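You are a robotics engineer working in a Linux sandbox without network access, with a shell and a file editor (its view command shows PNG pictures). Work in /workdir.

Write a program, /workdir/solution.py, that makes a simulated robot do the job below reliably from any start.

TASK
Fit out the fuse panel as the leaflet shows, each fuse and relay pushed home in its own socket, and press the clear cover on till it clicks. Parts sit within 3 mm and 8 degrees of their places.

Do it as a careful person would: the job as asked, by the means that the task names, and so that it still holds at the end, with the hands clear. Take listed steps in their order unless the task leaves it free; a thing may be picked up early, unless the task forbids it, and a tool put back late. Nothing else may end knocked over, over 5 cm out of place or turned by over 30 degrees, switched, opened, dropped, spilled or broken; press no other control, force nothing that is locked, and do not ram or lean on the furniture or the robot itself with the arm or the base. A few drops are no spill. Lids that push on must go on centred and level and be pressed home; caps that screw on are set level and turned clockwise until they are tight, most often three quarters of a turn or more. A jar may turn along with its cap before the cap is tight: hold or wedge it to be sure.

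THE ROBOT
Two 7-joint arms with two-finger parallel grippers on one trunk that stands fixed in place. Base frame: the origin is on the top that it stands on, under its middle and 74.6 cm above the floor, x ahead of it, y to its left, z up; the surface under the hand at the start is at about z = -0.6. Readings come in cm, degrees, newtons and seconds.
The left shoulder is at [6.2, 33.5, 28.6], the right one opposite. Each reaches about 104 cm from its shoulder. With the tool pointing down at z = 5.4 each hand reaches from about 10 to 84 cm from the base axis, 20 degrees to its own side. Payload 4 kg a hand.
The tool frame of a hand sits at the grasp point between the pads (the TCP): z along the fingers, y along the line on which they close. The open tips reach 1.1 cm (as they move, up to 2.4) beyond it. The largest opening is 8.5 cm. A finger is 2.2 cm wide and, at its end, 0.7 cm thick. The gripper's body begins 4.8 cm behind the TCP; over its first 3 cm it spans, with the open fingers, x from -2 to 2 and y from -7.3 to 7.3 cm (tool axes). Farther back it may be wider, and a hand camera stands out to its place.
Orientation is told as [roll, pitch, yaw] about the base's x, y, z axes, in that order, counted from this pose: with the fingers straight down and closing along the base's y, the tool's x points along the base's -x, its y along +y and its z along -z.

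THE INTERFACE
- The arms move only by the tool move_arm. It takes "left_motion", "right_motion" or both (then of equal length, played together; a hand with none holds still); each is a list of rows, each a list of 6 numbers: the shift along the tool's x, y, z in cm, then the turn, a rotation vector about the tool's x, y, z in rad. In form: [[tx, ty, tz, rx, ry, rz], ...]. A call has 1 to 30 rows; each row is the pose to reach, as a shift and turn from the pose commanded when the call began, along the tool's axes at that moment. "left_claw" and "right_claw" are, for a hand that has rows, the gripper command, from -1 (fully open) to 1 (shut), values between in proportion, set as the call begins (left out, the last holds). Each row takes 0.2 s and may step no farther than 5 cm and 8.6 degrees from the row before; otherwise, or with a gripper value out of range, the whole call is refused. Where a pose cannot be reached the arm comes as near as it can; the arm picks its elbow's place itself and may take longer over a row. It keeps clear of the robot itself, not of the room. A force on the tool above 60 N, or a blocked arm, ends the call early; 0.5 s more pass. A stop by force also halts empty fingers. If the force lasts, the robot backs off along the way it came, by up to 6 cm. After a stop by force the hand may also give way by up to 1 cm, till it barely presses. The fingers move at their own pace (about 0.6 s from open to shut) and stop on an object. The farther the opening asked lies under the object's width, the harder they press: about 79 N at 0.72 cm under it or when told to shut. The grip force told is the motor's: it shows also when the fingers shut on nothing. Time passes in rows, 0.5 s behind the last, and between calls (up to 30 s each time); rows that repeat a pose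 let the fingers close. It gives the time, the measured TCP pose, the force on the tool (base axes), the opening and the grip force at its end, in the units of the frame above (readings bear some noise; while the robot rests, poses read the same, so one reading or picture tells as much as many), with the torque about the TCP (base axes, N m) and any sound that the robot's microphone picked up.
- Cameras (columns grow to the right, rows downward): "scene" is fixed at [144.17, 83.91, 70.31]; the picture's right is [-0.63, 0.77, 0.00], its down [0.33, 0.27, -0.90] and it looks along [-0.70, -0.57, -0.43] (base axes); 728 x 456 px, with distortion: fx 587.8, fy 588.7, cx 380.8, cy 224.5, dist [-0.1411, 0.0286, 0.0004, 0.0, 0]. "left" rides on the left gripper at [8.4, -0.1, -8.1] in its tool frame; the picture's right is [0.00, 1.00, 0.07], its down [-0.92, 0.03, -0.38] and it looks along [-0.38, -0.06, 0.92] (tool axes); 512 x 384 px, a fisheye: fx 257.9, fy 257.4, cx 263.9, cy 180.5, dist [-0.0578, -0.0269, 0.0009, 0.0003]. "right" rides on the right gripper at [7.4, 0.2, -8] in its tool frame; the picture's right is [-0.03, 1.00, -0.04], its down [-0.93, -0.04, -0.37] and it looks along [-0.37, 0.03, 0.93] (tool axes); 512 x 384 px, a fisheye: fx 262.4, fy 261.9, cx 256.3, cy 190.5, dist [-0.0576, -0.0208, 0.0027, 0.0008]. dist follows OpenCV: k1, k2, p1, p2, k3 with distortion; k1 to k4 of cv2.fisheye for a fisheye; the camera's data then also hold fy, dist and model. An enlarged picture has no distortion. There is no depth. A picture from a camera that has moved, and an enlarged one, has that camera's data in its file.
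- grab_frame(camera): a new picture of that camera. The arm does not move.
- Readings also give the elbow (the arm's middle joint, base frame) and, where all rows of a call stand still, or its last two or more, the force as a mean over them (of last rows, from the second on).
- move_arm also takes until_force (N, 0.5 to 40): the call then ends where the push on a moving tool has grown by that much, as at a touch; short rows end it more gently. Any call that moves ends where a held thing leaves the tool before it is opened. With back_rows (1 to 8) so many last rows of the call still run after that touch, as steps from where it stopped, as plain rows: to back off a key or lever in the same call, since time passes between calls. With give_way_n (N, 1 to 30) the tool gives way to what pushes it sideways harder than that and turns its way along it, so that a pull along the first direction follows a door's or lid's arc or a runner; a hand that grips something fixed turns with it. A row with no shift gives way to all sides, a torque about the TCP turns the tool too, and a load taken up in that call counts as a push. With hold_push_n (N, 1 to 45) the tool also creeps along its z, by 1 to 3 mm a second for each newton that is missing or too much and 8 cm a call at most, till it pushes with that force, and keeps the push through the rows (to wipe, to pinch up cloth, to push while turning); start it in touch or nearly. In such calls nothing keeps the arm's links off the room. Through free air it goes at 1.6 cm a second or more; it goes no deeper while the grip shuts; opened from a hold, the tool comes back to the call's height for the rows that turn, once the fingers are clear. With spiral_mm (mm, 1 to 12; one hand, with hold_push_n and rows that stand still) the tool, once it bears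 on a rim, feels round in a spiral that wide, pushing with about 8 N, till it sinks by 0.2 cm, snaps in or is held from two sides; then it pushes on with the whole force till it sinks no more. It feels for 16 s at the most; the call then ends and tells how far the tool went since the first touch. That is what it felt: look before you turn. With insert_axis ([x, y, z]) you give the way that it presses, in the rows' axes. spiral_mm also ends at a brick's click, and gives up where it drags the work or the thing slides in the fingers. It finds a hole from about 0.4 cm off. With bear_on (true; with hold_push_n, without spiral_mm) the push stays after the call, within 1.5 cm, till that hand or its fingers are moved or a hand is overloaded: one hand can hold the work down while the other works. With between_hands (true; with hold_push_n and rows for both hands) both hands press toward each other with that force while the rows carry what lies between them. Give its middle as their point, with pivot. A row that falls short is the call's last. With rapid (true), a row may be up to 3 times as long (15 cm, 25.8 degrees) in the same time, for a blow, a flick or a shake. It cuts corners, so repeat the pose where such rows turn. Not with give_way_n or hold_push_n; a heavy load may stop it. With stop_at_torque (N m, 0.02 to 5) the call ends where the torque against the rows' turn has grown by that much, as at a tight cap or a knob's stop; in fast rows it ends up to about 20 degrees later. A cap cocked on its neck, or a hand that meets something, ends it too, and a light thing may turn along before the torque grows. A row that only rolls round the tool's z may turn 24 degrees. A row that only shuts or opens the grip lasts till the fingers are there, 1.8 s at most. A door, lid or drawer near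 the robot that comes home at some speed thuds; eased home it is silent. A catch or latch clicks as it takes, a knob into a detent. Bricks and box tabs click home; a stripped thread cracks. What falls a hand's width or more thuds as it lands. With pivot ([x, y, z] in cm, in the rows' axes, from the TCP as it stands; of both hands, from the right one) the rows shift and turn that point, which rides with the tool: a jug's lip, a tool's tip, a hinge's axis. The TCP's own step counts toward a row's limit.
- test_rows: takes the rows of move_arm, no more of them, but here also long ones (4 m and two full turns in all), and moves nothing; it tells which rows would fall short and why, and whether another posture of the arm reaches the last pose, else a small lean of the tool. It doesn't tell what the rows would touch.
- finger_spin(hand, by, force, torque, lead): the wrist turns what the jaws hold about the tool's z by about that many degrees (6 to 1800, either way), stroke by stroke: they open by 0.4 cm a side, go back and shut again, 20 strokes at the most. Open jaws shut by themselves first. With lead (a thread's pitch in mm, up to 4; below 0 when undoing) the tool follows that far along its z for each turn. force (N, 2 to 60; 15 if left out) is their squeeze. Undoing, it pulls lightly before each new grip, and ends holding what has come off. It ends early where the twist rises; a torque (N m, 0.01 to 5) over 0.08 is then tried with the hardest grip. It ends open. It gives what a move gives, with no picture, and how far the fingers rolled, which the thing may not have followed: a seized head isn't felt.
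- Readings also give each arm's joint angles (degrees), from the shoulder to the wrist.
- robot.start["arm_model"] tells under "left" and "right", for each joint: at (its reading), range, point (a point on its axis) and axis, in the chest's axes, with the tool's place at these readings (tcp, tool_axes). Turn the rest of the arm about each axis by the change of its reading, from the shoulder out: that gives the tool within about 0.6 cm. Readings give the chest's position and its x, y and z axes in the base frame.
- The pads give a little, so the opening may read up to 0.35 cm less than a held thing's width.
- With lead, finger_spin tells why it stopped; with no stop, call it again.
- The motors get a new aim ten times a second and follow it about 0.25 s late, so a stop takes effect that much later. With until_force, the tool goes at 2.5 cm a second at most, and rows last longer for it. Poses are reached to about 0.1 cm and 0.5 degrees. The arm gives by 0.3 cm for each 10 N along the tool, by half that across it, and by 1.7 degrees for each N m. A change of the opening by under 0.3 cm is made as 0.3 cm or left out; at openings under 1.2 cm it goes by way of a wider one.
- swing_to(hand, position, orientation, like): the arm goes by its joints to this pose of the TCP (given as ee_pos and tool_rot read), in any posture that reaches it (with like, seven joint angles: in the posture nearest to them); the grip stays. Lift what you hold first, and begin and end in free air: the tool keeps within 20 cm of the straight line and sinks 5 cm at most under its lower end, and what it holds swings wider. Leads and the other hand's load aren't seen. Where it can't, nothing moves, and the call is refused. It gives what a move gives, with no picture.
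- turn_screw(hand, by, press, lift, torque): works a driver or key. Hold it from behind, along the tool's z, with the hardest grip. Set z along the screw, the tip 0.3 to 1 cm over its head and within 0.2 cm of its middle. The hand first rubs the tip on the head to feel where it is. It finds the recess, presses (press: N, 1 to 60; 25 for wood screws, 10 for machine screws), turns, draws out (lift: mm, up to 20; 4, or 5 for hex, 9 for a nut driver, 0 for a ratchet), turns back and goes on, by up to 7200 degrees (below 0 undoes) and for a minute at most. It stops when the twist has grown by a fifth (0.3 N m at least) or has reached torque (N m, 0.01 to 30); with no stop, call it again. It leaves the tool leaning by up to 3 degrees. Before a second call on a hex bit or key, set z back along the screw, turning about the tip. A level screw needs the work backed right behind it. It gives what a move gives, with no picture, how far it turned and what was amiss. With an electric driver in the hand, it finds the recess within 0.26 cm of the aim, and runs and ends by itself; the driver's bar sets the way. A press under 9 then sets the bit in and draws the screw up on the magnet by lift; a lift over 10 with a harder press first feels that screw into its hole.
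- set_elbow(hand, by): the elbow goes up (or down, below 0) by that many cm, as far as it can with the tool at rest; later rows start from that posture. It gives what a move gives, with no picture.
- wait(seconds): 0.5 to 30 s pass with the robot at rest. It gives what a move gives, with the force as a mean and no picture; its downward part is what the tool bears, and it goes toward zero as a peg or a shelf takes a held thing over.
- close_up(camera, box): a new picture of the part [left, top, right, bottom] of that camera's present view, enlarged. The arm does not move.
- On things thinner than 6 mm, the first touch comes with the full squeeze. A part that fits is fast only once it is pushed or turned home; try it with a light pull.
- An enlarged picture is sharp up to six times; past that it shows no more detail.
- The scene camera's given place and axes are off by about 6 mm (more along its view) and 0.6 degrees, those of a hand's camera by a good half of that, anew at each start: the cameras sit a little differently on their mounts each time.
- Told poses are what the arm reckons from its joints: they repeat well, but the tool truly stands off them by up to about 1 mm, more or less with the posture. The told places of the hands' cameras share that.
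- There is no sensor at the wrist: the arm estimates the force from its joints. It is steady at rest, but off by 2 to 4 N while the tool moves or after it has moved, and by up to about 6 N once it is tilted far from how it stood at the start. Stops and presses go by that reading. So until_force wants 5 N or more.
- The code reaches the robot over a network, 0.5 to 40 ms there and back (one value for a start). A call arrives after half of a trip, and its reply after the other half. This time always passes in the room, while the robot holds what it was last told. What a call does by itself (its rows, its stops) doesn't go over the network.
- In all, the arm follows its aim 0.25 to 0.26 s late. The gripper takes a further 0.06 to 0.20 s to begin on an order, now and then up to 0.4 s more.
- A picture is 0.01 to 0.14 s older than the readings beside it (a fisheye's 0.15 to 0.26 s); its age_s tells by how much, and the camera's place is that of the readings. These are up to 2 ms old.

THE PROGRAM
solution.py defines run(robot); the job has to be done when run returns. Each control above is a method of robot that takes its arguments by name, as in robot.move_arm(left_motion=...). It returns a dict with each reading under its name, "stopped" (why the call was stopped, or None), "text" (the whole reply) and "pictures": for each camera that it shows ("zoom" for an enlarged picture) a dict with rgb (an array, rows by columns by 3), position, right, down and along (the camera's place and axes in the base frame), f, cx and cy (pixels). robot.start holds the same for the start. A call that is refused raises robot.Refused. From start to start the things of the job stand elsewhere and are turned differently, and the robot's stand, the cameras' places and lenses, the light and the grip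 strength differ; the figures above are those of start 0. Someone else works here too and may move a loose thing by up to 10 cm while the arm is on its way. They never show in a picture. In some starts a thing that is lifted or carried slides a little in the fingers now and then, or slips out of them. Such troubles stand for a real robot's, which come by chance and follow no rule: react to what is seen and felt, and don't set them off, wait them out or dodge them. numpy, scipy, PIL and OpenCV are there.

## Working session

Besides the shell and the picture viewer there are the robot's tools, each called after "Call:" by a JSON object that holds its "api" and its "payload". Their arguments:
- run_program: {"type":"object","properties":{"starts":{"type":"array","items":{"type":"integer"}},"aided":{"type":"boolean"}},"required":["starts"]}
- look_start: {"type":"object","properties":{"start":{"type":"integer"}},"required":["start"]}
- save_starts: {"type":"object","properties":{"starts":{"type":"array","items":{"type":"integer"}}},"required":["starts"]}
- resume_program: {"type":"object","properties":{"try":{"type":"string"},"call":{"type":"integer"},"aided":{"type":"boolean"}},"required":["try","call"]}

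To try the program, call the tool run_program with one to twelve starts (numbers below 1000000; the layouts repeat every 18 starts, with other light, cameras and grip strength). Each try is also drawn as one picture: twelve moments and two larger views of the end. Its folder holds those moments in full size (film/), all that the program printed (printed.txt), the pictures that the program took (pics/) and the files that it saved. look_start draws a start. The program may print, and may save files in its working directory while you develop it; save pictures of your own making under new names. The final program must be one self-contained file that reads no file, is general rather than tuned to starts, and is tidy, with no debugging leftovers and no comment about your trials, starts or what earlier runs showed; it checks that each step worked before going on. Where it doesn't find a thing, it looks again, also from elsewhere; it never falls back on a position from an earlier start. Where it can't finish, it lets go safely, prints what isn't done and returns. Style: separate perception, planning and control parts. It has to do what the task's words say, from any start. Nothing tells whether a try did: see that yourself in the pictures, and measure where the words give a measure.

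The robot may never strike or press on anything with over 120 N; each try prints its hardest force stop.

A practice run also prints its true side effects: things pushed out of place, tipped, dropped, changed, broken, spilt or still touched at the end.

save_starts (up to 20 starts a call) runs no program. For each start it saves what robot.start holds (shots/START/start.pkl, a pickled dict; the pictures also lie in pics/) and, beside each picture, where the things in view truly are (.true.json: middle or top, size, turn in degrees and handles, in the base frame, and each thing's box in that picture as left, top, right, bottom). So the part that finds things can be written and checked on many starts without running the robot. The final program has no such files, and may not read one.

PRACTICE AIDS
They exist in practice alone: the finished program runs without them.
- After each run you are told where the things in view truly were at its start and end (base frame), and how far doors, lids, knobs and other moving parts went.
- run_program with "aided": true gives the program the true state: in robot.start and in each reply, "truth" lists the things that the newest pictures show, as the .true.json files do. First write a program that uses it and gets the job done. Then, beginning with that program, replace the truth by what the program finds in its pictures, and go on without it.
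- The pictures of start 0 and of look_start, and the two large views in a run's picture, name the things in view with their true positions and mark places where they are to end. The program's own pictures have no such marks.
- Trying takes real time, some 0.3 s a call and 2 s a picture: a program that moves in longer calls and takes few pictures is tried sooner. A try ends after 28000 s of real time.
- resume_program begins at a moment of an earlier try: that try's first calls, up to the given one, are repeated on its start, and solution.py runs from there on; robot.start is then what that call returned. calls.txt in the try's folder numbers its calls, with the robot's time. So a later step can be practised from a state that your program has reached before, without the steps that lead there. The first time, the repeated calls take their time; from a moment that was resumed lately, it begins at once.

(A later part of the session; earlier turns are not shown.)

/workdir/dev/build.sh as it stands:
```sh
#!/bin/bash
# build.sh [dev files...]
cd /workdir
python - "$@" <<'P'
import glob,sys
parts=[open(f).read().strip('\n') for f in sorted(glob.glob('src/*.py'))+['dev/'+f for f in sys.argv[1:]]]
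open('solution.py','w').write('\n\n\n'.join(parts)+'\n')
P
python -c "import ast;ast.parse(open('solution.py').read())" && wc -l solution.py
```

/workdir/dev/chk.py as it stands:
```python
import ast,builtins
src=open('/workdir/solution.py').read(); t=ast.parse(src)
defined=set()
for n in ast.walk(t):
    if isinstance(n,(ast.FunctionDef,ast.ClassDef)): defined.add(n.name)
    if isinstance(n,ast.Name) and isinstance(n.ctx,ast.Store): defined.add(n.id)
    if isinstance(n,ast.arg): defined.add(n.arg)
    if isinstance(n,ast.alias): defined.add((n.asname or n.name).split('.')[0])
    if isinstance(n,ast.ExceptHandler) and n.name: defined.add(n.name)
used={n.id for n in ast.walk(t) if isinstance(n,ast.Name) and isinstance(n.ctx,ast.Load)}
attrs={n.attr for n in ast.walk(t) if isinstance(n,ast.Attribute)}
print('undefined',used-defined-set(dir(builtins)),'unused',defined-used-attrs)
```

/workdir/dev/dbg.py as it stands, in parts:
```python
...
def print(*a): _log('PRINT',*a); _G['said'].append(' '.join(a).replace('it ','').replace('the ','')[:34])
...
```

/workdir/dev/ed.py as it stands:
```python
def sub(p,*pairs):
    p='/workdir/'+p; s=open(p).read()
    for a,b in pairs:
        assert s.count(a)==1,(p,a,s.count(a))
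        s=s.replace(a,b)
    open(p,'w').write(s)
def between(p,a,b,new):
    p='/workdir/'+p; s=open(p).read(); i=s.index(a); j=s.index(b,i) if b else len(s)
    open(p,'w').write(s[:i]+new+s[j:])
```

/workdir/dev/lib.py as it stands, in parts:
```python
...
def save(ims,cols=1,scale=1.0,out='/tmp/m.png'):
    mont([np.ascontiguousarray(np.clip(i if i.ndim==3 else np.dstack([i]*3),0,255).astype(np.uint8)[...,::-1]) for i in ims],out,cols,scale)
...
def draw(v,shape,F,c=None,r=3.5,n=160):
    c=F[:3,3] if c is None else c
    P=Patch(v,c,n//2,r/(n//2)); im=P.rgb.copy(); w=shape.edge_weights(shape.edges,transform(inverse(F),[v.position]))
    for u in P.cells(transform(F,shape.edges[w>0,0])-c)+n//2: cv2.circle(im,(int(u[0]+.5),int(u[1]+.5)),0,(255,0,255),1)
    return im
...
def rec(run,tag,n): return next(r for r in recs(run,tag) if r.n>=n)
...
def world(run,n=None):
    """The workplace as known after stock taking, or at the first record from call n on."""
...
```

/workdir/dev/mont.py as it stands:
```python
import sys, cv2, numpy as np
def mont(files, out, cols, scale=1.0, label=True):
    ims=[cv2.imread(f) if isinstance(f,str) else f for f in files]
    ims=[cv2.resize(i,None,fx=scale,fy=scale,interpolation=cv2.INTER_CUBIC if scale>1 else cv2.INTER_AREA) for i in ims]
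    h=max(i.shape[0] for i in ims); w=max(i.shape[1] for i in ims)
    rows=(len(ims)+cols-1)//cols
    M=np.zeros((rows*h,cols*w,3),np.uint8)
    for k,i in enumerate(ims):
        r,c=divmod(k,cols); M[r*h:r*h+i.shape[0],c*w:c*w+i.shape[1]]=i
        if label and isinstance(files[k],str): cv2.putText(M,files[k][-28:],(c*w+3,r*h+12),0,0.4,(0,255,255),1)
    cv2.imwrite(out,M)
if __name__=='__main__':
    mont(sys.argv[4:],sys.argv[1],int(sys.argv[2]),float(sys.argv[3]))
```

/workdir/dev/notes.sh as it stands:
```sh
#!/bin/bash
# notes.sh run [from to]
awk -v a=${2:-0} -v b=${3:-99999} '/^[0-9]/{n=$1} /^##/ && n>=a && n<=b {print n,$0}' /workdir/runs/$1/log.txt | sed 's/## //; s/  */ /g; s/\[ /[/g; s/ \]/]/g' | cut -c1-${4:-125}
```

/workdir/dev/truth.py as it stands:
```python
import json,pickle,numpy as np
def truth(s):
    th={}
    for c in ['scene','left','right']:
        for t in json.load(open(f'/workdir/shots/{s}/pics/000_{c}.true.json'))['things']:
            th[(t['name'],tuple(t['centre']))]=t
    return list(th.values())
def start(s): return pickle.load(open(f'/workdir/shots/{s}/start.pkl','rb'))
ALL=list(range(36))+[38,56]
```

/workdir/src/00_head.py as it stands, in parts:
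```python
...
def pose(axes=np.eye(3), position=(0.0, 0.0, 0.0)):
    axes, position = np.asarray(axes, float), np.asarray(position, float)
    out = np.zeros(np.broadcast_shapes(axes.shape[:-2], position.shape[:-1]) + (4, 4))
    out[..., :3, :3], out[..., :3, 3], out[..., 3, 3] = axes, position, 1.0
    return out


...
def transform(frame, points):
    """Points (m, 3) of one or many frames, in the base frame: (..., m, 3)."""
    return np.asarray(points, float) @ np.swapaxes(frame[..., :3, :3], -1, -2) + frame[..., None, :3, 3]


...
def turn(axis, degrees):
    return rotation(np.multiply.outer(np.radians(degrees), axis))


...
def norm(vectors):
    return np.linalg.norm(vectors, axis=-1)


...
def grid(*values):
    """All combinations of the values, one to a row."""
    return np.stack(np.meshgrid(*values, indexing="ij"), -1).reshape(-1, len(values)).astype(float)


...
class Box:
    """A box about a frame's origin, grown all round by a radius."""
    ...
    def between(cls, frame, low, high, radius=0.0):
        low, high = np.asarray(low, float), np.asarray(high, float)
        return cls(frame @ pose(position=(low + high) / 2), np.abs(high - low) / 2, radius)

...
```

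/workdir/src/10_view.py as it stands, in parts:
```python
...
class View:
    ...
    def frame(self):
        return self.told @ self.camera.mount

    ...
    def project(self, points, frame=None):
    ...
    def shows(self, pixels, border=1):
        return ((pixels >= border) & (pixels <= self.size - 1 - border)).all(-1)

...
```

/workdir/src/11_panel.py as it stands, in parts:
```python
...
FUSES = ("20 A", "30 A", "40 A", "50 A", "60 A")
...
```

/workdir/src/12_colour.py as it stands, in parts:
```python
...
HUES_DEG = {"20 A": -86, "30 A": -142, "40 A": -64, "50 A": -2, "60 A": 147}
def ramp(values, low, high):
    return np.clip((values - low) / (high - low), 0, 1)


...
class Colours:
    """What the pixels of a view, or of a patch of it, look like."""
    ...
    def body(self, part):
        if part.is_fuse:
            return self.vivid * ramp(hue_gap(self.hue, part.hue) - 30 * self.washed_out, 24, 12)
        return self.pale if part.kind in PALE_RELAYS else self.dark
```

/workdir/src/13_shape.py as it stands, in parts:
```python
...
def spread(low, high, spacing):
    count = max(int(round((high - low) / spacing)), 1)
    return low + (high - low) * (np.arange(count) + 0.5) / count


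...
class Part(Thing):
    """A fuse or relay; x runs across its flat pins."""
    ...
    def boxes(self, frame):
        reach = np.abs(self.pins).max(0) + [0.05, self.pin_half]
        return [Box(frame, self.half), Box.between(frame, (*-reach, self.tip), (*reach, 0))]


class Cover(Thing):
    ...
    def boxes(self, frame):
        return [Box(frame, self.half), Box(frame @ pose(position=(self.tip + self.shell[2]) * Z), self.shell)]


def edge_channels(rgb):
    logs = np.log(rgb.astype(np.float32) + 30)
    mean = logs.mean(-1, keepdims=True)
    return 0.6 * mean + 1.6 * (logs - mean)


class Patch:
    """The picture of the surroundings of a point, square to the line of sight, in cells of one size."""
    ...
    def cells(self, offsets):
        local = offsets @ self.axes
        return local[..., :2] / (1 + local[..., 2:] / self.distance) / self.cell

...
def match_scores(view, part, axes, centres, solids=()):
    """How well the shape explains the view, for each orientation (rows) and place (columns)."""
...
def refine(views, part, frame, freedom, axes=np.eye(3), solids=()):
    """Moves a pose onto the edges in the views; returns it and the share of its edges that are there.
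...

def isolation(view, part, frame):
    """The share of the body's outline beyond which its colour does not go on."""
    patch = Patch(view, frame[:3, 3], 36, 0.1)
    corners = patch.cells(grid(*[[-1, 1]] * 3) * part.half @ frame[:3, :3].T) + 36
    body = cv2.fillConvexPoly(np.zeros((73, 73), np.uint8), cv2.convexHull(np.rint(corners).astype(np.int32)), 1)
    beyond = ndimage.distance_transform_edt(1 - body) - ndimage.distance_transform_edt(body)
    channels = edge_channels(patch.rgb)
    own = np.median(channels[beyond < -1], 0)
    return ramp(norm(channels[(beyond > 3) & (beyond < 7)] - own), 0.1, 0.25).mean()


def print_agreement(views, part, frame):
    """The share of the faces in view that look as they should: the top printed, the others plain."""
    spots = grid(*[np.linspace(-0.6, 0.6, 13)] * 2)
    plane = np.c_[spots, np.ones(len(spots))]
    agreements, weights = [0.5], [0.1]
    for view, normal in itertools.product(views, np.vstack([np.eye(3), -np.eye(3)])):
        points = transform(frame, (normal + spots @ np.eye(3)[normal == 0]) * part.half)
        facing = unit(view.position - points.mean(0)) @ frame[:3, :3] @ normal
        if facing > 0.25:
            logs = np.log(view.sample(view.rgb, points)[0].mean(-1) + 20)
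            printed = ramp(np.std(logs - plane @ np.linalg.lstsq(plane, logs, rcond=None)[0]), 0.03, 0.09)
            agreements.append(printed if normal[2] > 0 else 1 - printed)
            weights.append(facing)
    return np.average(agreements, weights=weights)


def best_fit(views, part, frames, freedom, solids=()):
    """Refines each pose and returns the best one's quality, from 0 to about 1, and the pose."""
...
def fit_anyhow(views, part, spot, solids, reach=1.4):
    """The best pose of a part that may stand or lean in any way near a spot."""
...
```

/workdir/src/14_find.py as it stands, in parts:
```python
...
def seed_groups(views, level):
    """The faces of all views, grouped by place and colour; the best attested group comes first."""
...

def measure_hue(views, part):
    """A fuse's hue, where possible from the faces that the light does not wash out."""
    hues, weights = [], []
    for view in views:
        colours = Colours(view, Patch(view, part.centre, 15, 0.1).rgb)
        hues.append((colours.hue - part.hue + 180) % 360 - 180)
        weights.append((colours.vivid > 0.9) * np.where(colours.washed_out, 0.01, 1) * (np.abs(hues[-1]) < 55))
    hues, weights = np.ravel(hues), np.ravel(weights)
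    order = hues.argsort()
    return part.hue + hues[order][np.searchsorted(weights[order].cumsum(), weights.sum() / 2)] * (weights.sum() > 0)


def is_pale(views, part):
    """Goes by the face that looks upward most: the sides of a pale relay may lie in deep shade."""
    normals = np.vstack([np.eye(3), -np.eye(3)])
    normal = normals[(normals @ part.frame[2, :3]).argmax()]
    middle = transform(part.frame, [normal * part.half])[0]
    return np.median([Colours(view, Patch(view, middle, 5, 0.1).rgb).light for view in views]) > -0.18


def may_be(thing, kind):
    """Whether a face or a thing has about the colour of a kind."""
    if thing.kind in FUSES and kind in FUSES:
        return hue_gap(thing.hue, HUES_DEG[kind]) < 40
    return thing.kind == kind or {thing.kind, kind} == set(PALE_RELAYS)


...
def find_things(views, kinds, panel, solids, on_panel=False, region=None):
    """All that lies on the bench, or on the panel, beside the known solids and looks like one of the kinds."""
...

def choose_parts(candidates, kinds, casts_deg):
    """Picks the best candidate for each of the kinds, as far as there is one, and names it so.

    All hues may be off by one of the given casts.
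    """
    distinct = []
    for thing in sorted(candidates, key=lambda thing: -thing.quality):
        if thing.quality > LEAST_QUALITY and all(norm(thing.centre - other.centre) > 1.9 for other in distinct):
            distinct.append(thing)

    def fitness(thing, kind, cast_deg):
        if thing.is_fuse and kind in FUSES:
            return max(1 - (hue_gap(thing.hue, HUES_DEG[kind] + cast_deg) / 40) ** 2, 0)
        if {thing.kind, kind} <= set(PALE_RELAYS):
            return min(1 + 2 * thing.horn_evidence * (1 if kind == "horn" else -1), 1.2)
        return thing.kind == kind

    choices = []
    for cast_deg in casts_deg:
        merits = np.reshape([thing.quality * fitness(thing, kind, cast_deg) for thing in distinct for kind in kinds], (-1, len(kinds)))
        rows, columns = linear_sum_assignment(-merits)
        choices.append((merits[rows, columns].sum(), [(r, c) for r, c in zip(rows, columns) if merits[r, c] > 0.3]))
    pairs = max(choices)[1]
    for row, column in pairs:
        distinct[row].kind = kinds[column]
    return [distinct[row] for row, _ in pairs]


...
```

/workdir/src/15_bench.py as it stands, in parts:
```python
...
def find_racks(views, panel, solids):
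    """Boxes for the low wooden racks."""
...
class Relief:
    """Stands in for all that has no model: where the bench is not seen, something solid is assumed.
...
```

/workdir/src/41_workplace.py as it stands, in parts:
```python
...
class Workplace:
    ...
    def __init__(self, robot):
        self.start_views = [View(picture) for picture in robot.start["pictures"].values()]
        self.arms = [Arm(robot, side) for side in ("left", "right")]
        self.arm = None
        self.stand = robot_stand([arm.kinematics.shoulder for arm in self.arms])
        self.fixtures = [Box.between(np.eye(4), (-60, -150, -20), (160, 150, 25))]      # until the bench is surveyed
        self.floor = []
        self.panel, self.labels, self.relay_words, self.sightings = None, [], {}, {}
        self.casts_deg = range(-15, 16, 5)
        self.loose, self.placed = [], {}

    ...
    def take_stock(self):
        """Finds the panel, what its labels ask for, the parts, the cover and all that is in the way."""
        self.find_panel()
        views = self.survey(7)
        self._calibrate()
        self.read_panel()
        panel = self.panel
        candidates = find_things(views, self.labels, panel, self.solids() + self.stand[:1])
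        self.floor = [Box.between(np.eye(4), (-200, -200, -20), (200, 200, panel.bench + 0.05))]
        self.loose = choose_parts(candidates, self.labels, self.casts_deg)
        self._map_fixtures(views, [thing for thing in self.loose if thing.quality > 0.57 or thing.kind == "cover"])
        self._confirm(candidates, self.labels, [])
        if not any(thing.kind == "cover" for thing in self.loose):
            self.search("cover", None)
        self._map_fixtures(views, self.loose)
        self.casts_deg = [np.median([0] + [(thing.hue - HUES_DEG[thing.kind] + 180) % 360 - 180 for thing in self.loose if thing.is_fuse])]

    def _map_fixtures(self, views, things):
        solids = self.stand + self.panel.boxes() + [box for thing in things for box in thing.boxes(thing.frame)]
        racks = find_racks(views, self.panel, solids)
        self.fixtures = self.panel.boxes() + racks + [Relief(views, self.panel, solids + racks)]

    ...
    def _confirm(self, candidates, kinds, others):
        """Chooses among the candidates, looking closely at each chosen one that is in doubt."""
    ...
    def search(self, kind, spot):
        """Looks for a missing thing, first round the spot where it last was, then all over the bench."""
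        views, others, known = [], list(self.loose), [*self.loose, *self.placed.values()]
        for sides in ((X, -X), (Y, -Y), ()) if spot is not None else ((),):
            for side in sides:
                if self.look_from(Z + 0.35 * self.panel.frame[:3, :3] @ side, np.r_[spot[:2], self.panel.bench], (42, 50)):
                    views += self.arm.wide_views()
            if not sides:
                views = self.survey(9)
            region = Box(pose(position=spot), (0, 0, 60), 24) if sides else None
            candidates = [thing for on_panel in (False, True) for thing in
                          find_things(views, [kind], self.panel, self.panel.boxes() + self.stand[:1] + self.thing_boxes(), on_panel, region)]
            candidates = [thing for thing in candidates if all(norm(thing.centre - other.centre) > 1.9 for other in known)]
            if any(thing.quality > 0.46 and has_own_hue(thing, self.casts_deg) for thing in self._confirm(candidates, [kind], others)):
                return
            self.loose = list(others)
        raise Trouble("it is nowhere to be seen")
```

View /tmp/m.png

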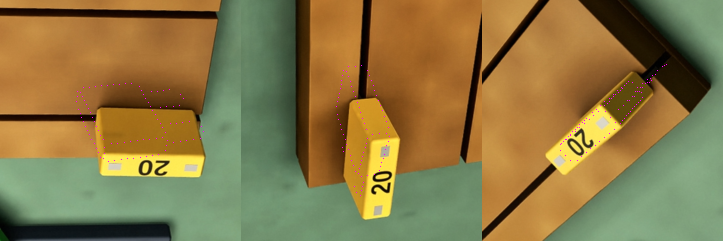

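```bash
cd /workdir && for r in runs/0*_start15; do [ -f $r/log.txt ] && dev/notes.sh $(basename $r) 0 200 | grep "stock\|20 A.*\[3[23]" | cut -c1-100; done; cat > dev/t61.py <<'E'
exec(open('/workdir/dev/lib.py').read())
r=rec('024_start15','inspect',73); p=r.panel
solids=p.boxes()+[Box.between(np.eye(4),(-200,-200,-20),(200,200,p.bench-.15))]
T=[t for t in r.truth if norm(t['centre']-r.F[:3,3])<3][0]
for spot,reach in ((r.F[:3,3],1.4),(r.F[:3,3],2.2),(np.array([33.1,5.4,1.95]),1.4)):
    t0=time.time(); q,F=fit_anyhow(r.views,r.thing,spot,solids,reach); print(round(q,2),F[:3,3],F[:3,2],round(time.time()-t0,1))
F0=pose(turn(Z,175),[33.1,5.4,1.95])
q,F=best_fit(r.views,r.thing,[F0],(1,1,.5,20,20,20),solids); print(q,F[:3,3],r.thing.hue)
fr,share=refine(r.views,r.thing,F0,(1,1,.5,20,20,20)); print(share,[match_scores(v,r.thing,fr[None,:3,:3],fr[None,:3,3]) for v in r.views],[isolation(v,r.thing,fr) for v in r.views],print_agreement(r.views,r.thing,fr))
s=rec('024_start15','survey',0); w=world('024_start15')
for g in seed_groups(s.views,p.bench):
    sp=np.mean([f.spot for f in g],0)
    if norm(sp[:2]-(33.1,5.4))<4: print(len(g),sp,g[0].kind,round(g[0].hue))
C=find_things(s.views,['20 A'],p,p.boxes(),False,Box(pose(position=(33,5,0)),(0,0,60),4)); print([(t.quality,t.centre,t.frame[:3,2],t.hue) for t in C])
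save([draw(v,r.thing,F,n=240) for v in r.views]+[255*Colours(v,Patch(v,F[:3,3],120,3.5/120).rgb).body(r.thing) for v in r.views],3)
E
python dev/t61.py; cat src/12_colour.py
```

```text
73 inspect 20 A q0.70 3 [33.1 5.4 2.] vs twenty d[-0.03 0.03 -0.04] tilt 0/0 0.0
92 stock 16 [50.84 -1.72 2.5] 176.87 0.98 -0.85 50 20 30 60 40 20 30 40 20 50 30 60 pump fan horn fa
150 plan 20 A [33.1 5.4 2.] left insert x tilt 0 skew 0 cost 5
73 inspect 20 A q0.59 3 [33. 5.5 1.9] vs twenty d[0.08 -0.05 0.04] tilt 1/0 0.0
92 stock 16 [50.86 -1.71 2.5] 176.88 0.979 -0.84 50 20 30 60 40 20 30 40 20 50 30 60 pump fan horn f
134 plan 20 A [33. 5.5 1.9] left insert y tilt 1 skew 0 cost 6
88 stock 16 [50.85 -1.72 2.49] 176.9 0.981 -0.85 50 20 30 60 40 20 30 40 20 50 30 60 pump fan horn f
73 inspect 20 A q0.35 3 [33. 4.7 1.] vs twenty d[0.03 0.46 0.04] tilt 76/0 0.0
113 stock 16 [50.85 -1.71 2.5] 176.86 0.98 -0.85 50 20 30 60 40 20 30 40 20 50 30 60 pump fan horn f
0.42 [33.015  5.072  1.58 ] [0.11  0.991 0.079] 1.5
0.42 [33.015  5.072  1.58 ] [0.11  0.991 0.079] 2.0
0.7 [33.023  5.432  1.959] [0.006 0.009 1.   ] 1.5
0.6803494365457927 [33.026  5.432  1.963] -61.4571
0.9315705879147723 [array([[0.423]], dtype=float32), array([[0.404]], dtype=float32), array([[0.393]], dtype=float32)] [np.float32(1.0), np.float32(1.0), np.float32(0.9268782)] 0.9885288366623196
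2 [32.039  4.697  0.154] 20 A -77
1 [33.586  5.38   0.154] 20 A -60
[(np.float64(0.5623672374549399), array([33.039,  4.849, -0.426]), array([-0.615, -0.346, -0.708]), np.float32(-65.38963))]
# ======================================================================================
# Perception: colours
# ======================================================================================

HUES_DEG = {"20 A": -86, "30 A": -142, "40 A": -64, "50 A": -2, "60 A": 147}


def ramp(values, low, high):
    return np.clip((values - low) / (high - low), 0, 1)


def tones(rgb):
    """Logarithms of red over green, blue over green, and the brightness."""
    logs = np.log(np.asarray(rgb, np.float32) + 10)
    return np.stack([logs[..., 0] - logs[..., 1], logs[..., 2] - logs[..., 1], logs.max(-1)], -1)


def hue_gap(a_deg, b_deg):
    return np.abs((a_deg - b_deg + 180) % 360 - 180)


class Palette:
    """How one camera shows white and the bench, measured on the pads and beside the panel."""

    def __init__(self, views, panel):
        def measure(points):
            samples = [view.sample(view.rgb, panel.place(points)) for view in views]
            return np.median(tones(np.vstack([rgb[shown] for rgb, shown in samples])), 0)[:2]

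        self.white = measure(SOCKETS) + np.float32([0.03, -0.04])
        self.bench = measure(grid(range(-14, 15), (-14, -12, -10, 13, 15), [-PANEL_HEIGHT])) - self.white

    def bench_brightness(self, view):
        tone = tones(view.rgb[::6, ::6]).reshape(-1, 3)
        bench = norm(tone[:, :2] - self.white - self.bench) < 0.4 * norm(self.bench)
        return np.percentile(tone[bench if bench.mean() > 0.03 else slice(None), 2], 60)


class Colours:
    """What the pixels of a view, or of a patch of it, look like."""

    def __init__(self, view, rgb):
        palette, tone = view.camera.palette, tones(rgb)
        self.chroma = tone[..., :2] - palette.white
        self.light = tone[..., 2] - palette.bench_brightness(view)
        self.strength = norm(self.chroma)
        self.hue = np.degrees(np.arctan2(self.chroma[..., 1], self.chroma[..., 0]))
        bench_strength = norm(palette.bench)
        self.washed_out = (rgb[..., 0] > 244) & (rgb[..., 2] < 228)
        self.vivid = np.where(self.washed_out, ramp(self.strength, 0.12, 0.22),
                              ramp(self.strength - bench_strength, 0.1, 0.3) * ramp(self.light, -0.9, -0.5))
        neutral = np.maximum(ramp(self.strength, 0.85 * bench_strength, 0.45 * bench_strength), rgb.min(-1) > 235)
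        self.pale = neutral * ramp(self.light, -0.25, 0.05)
        self.dark = ramp(self.light, -0.3, -0.55) * ramp(self.strength, 0.45, 0.3)
        self.wood = (hue_gap(self.hue, -55) < 35) & (self.strength > 0.13) & (self.light > -0.45)
        along = self.chroma @ unit(palette.bench)
        across = np.sqrt(np.maximum(self.strength ** 2 - along ** 2, 0))
        self.bench = ((along > 0.6 * bench_strength) & (along < bench_strength + 0.2) & (across < 0.1)
                      & (np.abs(self.light + 0.1) < 0.45))

    def mean_hue(self, mask):
        return np.degrees(np.arctan2(*self.chroma[mask].mean(0)[::-1]))

    def body(self, part):
        if part.is_fuse:
            return self.vivid * ramp(hue_gap(self.hue, part.hue) - 30 * self.washed_out, 24, 12)
        return self.pale if part.kind in PALE_RELAYS else self.dark
```

View /tmp/m.png

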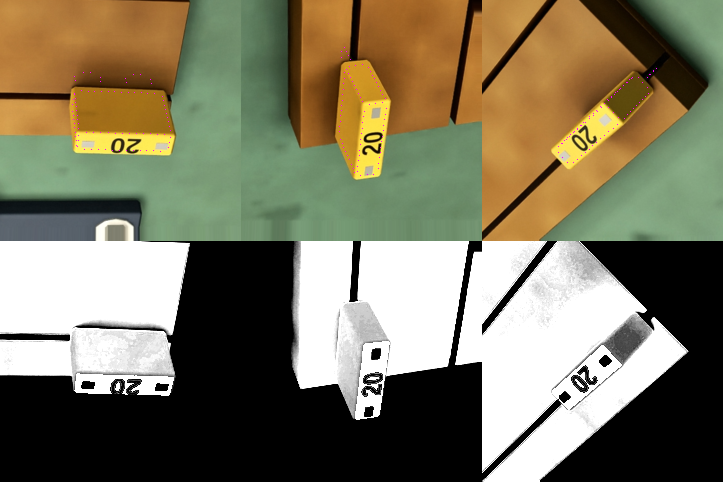

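```bash
cd /workdir && cat > dev/t62.py <<'E'
exec(open('/workdir/dev/lib.py').read())
def find_in_racks(views, kinds, panel, racks):
    found=[]
    for rack, kind in itertools.product(racks, sorted(set(kinds) & set(FUSES))):
        thing=Part(kind,panel.scale,HUES_DEG[kind])
        centres=transform(rack.frame,grid(*[np.arange(-h,h,.13) for h in rack.half[:2]],[rack.half[2]+thing.half[2]]))
        axes=rack.frame[:3,:3]@turn(Z,[0,90])
        shown=np.array([view.shows(view.project(centres),15) for view in views])
        scores=sum(match_scores(view,thing,axes,centres)*s for view,s in zip(views,shown) if s.any())/(shown.sum(0)+.5)
        way,k=np.unravel_index(scores.argmax(),scores.shape)
        showing=[v for v,s in zip(views,shown) if s[k]]
        q,F=best_fit(showing,thing,[pose(axes[way],centres[k])],(.3,.3,.1,2,2,3))
        found.append((kind,round(float(scores.max()),2),round(float(q),2),F[:3,3].round(1).tolist(),len(showing)))
    return found
for run in ('024_start15','018_start15','016_start15','024_start0','024_start9'):
    if not os.path.exists(f'runs/{run}/stock.pkl'): continue
    try: w=world(run)
    except Exception as e: print(run,e); continue
    T=rec(run,'survey',0).truth; s=int(run.split('start')[1])
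    print(run,'missing',[(t['name'],t['centre']) for t in truth(s) if min(norm(t['centre']-x.centre) for x in w.loose)>1.5],[x.kind for x in w.loose].count('cover'))
    t0=time.time(); R=find_in_racks(w.views,w.labels,w.panel,w.fixtures[len(w.panel.boxes()):-1]); print(round(time.time()-t0,1),sorted(R,key=lambda r:-r[2])[:3])
E
python dev/t62.py
```

```text
024_start15 missing [('twenty amp blade fuse', [33.1, 5.4, 1.3])] 1
4.5 [('20 A', 0.4, 0.67, [33.1, 5.5, 2.0], 5), ('30 A', 0.22, 0.58, [33.1, 5.5, 2.0], 5), ('40 A', 0.39, 0.4, [33.5, 5.5, 1.7], 5)]
018_start15 missing [('twenty amp blade fuse', [33.1, 5.4, 1.3])] 1
3.6 [('20 A', 0.33, 0.69, [33.0, 5.4, 2.0], 5), ('40 A', 0.31, 0.69, [33.0, 5.4, 2.0], 5), ('30 A', 0.19, 0.32, [32.4, 5.6, 1.7], 4)]
016_start15 missing [] 0
4.0 [('20 A', 0.39, 0.68, [33.1, 5.5, 2.0], 5), ('40 A', 0.38, 0.4, [33.5, 5.6, 1.7], 5), ('30 A', 0.22, 0.32, [33.5, 5.6, 1.7], 5)]
024_start0 missing [] 1
3.9 [('20 A', 0.36, 0.3, [87.0, -15.6, 2.0], 3), ('40 A', 0.34, 0.29, [87.0, -15.6, 2.0], 3), ('30 A', 0.24, 0.26, [87.0, -15.6, 2.0], 3)]
024_start9 missing [] 1
4.9 [('20 A', 0.39, 0.24, [18.8, 1.5, 2.0], 6), ('40 A', 0.53, 0.2, [40.2, 33.7, 2.0], 4), ('30 A', 0.36, 0.18, [38.5, 37.5, 2.0], 4)]
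```

```bash
cd /workdir && cp src/14_find.py /tmp/old_find.py && cat > dev/e.py <<'E'
from ed import *
between('src/13_shape.py','def isolation(','def print_agreement(','''def silhouette(view, part, frame):
    """The picture of a body, and for each of its pixels how many millimetres it lies beyond the outline."""
    patch = Patch(view, frame[:3, 3], 36, 0.1)
    corners = patch.cells(grid(*[[-1, 1]] * 3) * part.half @ frame[:3, :3].T) + 36
    body = cv2.fillConvexPoly(np.zeros((73, 73), np.uint8), cv2.convexHull(np.rint(corners).astype(np.int32)), 1)
    return patch.rgb, ndimage.distance_transform_edt(1 - body) - ndimage.distance_transform_edt(body)


def isolation(view, part, frame):
    """The share of the body's outline beyond which its colour does not go on."""
    rgb, beyond = silhouette(view, part, frame)
    channels = edge_channels(rgb)
    own = np.median(channels[beyond < -1], 0)
    return ramp(norm(channels[(beyond > 3) & (beyond < 7)] - own), 0.1, 0.25).mean()


''')
sub('src/14_find.py',('''        colours = Colours(view, Patch(view, part.centre, 15, 0.1).rgb)
''','''        rgb, beyond = silhouette(view, part, part.frame)
        colours = Colours(view, rgb[beyond < -1])
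'''),
('''def choose_parts(''','''def find_standing(views, kinds, panel, racks):
    """The fuses that still stand in the racks' slots, where their colour may hardly differ from the wood."""
    found = []
    for rack, kind in itertools.product(racks, sorted(set(kinds) & set(FUSES))):
        fuse = Part(kind, panel.scale, HUES_DEG[kind])
        axes = rack.frame[:3, :3] @ turn(Z, [0, 90])
        centres = transform(rack.frame, grid(*[spread(-h, h, 0.13) for h in rack.half[:2]], [rack.half[2] + fuse.half[2]]))
        shown = np.array([view.shows(view.project(centres), 15) for view in views])
        if shown.any():
            scores = sum(match_scores(view, fuse, axes, centres) * mask for view, mask in zip(views, shown) if mask.any())
            way, index = np.unravel_index((scores / (shown.sum(0) + 0.5)).argmax(), scores.shape)
            showing = list(itertools.compress(views, shown[:, index])) or views
            fuse.quality, fuse.frame = best_fit(showing, fuse, [pose(axes[way], centres[index])], (0.3, 0.3, 0.1, 2, 2, 3))
            fuse.hue = measure_hue(showing, fuse)
            found.append(fuse)
    return [fuse for fuse in found if fuse.quality > 0.48 and may_be(fuse, fuse.kind)]


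def choose_parts('''))
sub('src/41_workplace.py',
('''        self.floor = []
''','''        self.floor, self.racks = [], []
'''),
('''        self._confirm(candidates, self.labels, [])
''','''        self._confirm(candidates + find_standing(views, self.labels, panel, self.racks), self.labels, [])
'''),
('''        racks = find_racks(views, self.panel, solids)
        self.fixtures = self.panel.boxes() + racks + [Relief(views, self.panel, solids + racks)]''',
'''        self.racks = find_racks(views, self.panel, solids)
        self.fixtures = self.panel.boxes() + self.racks + [Relief(views, self.panel, solids + self.racks)]'''),
('''            candidates = [thing for thing in candidates if all(''','''            candidates += [] if sides else find_standing(views, [kind], self.panel, self.racks)
            candidates = [thing for thing in candidates if all('''))
E
(cd dev && python e.py); cat > dev/t63.py <<'E'
exec(open('/workdir/dev/lib.py').read())
new=measure_hue
s=open('/tmp/old_find.py').read(); exec(s[s.index('def measure_hue'):s.index('def is_pale')]); old=measure_hue; measure_hue=new
for run in sorted(os.path.basename(r) for r in _g.glob('runs/02[24]_start*')):
    w=world(run); out=collections.defaultdict(list)
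    for t in w.loose:
        if t.is_fuse:
            V=[v for v in w.views if v.shows(v.project(t.centre),25)]; out[t.kind].append((old(V,t),new(V,t)))
    print(run,' '.join(f"{k[:2]}:"+','.join(f'{a:.0f}/{b:.0f}' for a,b in out[k]) for k in ('20 A','40 A')),[(t.kind,round(t.quality,2),round(t.hue)) for t in find_standing(w.views,w.labels,w.panel,w.racks)])
r=rec('024_start15','inspect',73); r.thing.frame=pose(turn(Z,175),[33.03,5.43,1.96]); r.thing.hue=-80; print(old(r.views,r.thing),new(r.views,r.thing))
E
python dev/t63.py
```

```text
Traceback (most recent call last):
  File "/workdir/dev/t63.py", line 8, in <module>
    V=[v for v in w.views if v.shows(v.project(t.centre),25)]; out[t.kind].append((old(V,t),new(V,t)))
                                                                                            ~~~^^^^^
  File "/workdir/src/14_find.py", line 55, in measure_hue
    hues, weights = np.ravel(hues), np.ravel(weights)
                    ~~~~~~~~^^^^^^
ValueError: setting an array element with a sequence. The requested array has an inhomogeneous shape after 1 dimensions. The detected shape was (3,) + inhomogeneous part.
```

```bash
cd /workdir && sed -i 's/hues, weights = np.ravel(hues), np.ravel(weights)/hues, weights = np.concatenate(hues), np.concatenate(weights)/' src/14_find.py && python dev/t63.py
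```

```text
022_start0 20:-86/-86,-87/-86,-86/-86 40:-68/-68,-67/-68 []
022_start1 20:-89/-89,-87/-87,-85/-85 40:-69/-69,-68/-68 []
022_start10 20:-87/-86,-88/-87,-89/-88 40:-71/-71,-65/-63 []
022_start13 20:-87/-85,-86/-84,-87/-85 40:-71/-71,-70/-70 []
022_start14 20:-87/-87,-88/-88,-88/-88 40:-67/-67,-65/-65 []
022_start16 20:-85/-84,-83/-83,-85/-84 40:-52/-51,-49/-49 []
022_start17 20:-95/-95,-87/-87,-93/-93 40:-75/-75,-75/-75 []
022_start3 20:-88/-88,-87/-87,-87/-87 40:-60/-60,-65/-66 []
022_start5 20:-87/-87,-87/-87,-87/-87 40:-66/-66,-69/-69 []
022_start7 20:-82/-81,-81/-81,-82/-82 40:-53/-53,-49/-49 []
022_start8 20:-90/-90,-91/-91,-91/-91 40:-74/-74,-74/-74 []
022_start9 20:-85/-85,-84/-84,-84/-84 40:-60/-60,-59/-59 []
024_start0 20:-86/-86,-86/-86,-86/-85 40:-61/-60,-64/-64 []
024_start15 20:-86/-86,-85/-84 40:-46/-46,-47/-47 [('20 A', np.float64(0.65), -77), ('40 A', np.float64(0.65), -77)]
024_start20 20:-85/-85,-87/-86,-85/-85 40:-58/-58,-58/-58 []
024_start24 20:-87/-87,-86/-86,-86/-86 40:-66/-66,-65/-65 []
024_start29 20:-83/-83,-82/-82,-83/-83 40:-63/-63,-62/-62 []
024_start3 20:-88/-88,-87/-87,-87/-87 40:-61/-61,-65/-65 []
024_start30 20:-89/-89,-89/-89,-88/-88 40:-67/-67,-69/-69 []
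024_start4 20:-85/-85,-85/-85,-86/-86 40:-60/-60,-63/-63 []
024_start5 20:-88/-88,-88/-88,-88/-88 40:-69/-69,-66/-66 []
024_start9 20:-85/-85,-84/-84,-84/-84 40:-59/-59,-60/-60 []
-65.11882 -75.546936
```

```bash
cd /workdir && dev/build.sh rec.py dbg.py && python dev/chk.py; du -sh runs; df -h . | tail -1
```

```text
2381 solution.py
undefined set() unused {'zlib', '_', '__getattr__'}
4.3G	runs
/dev/vda        252G  6.0G   76G   8% /
```

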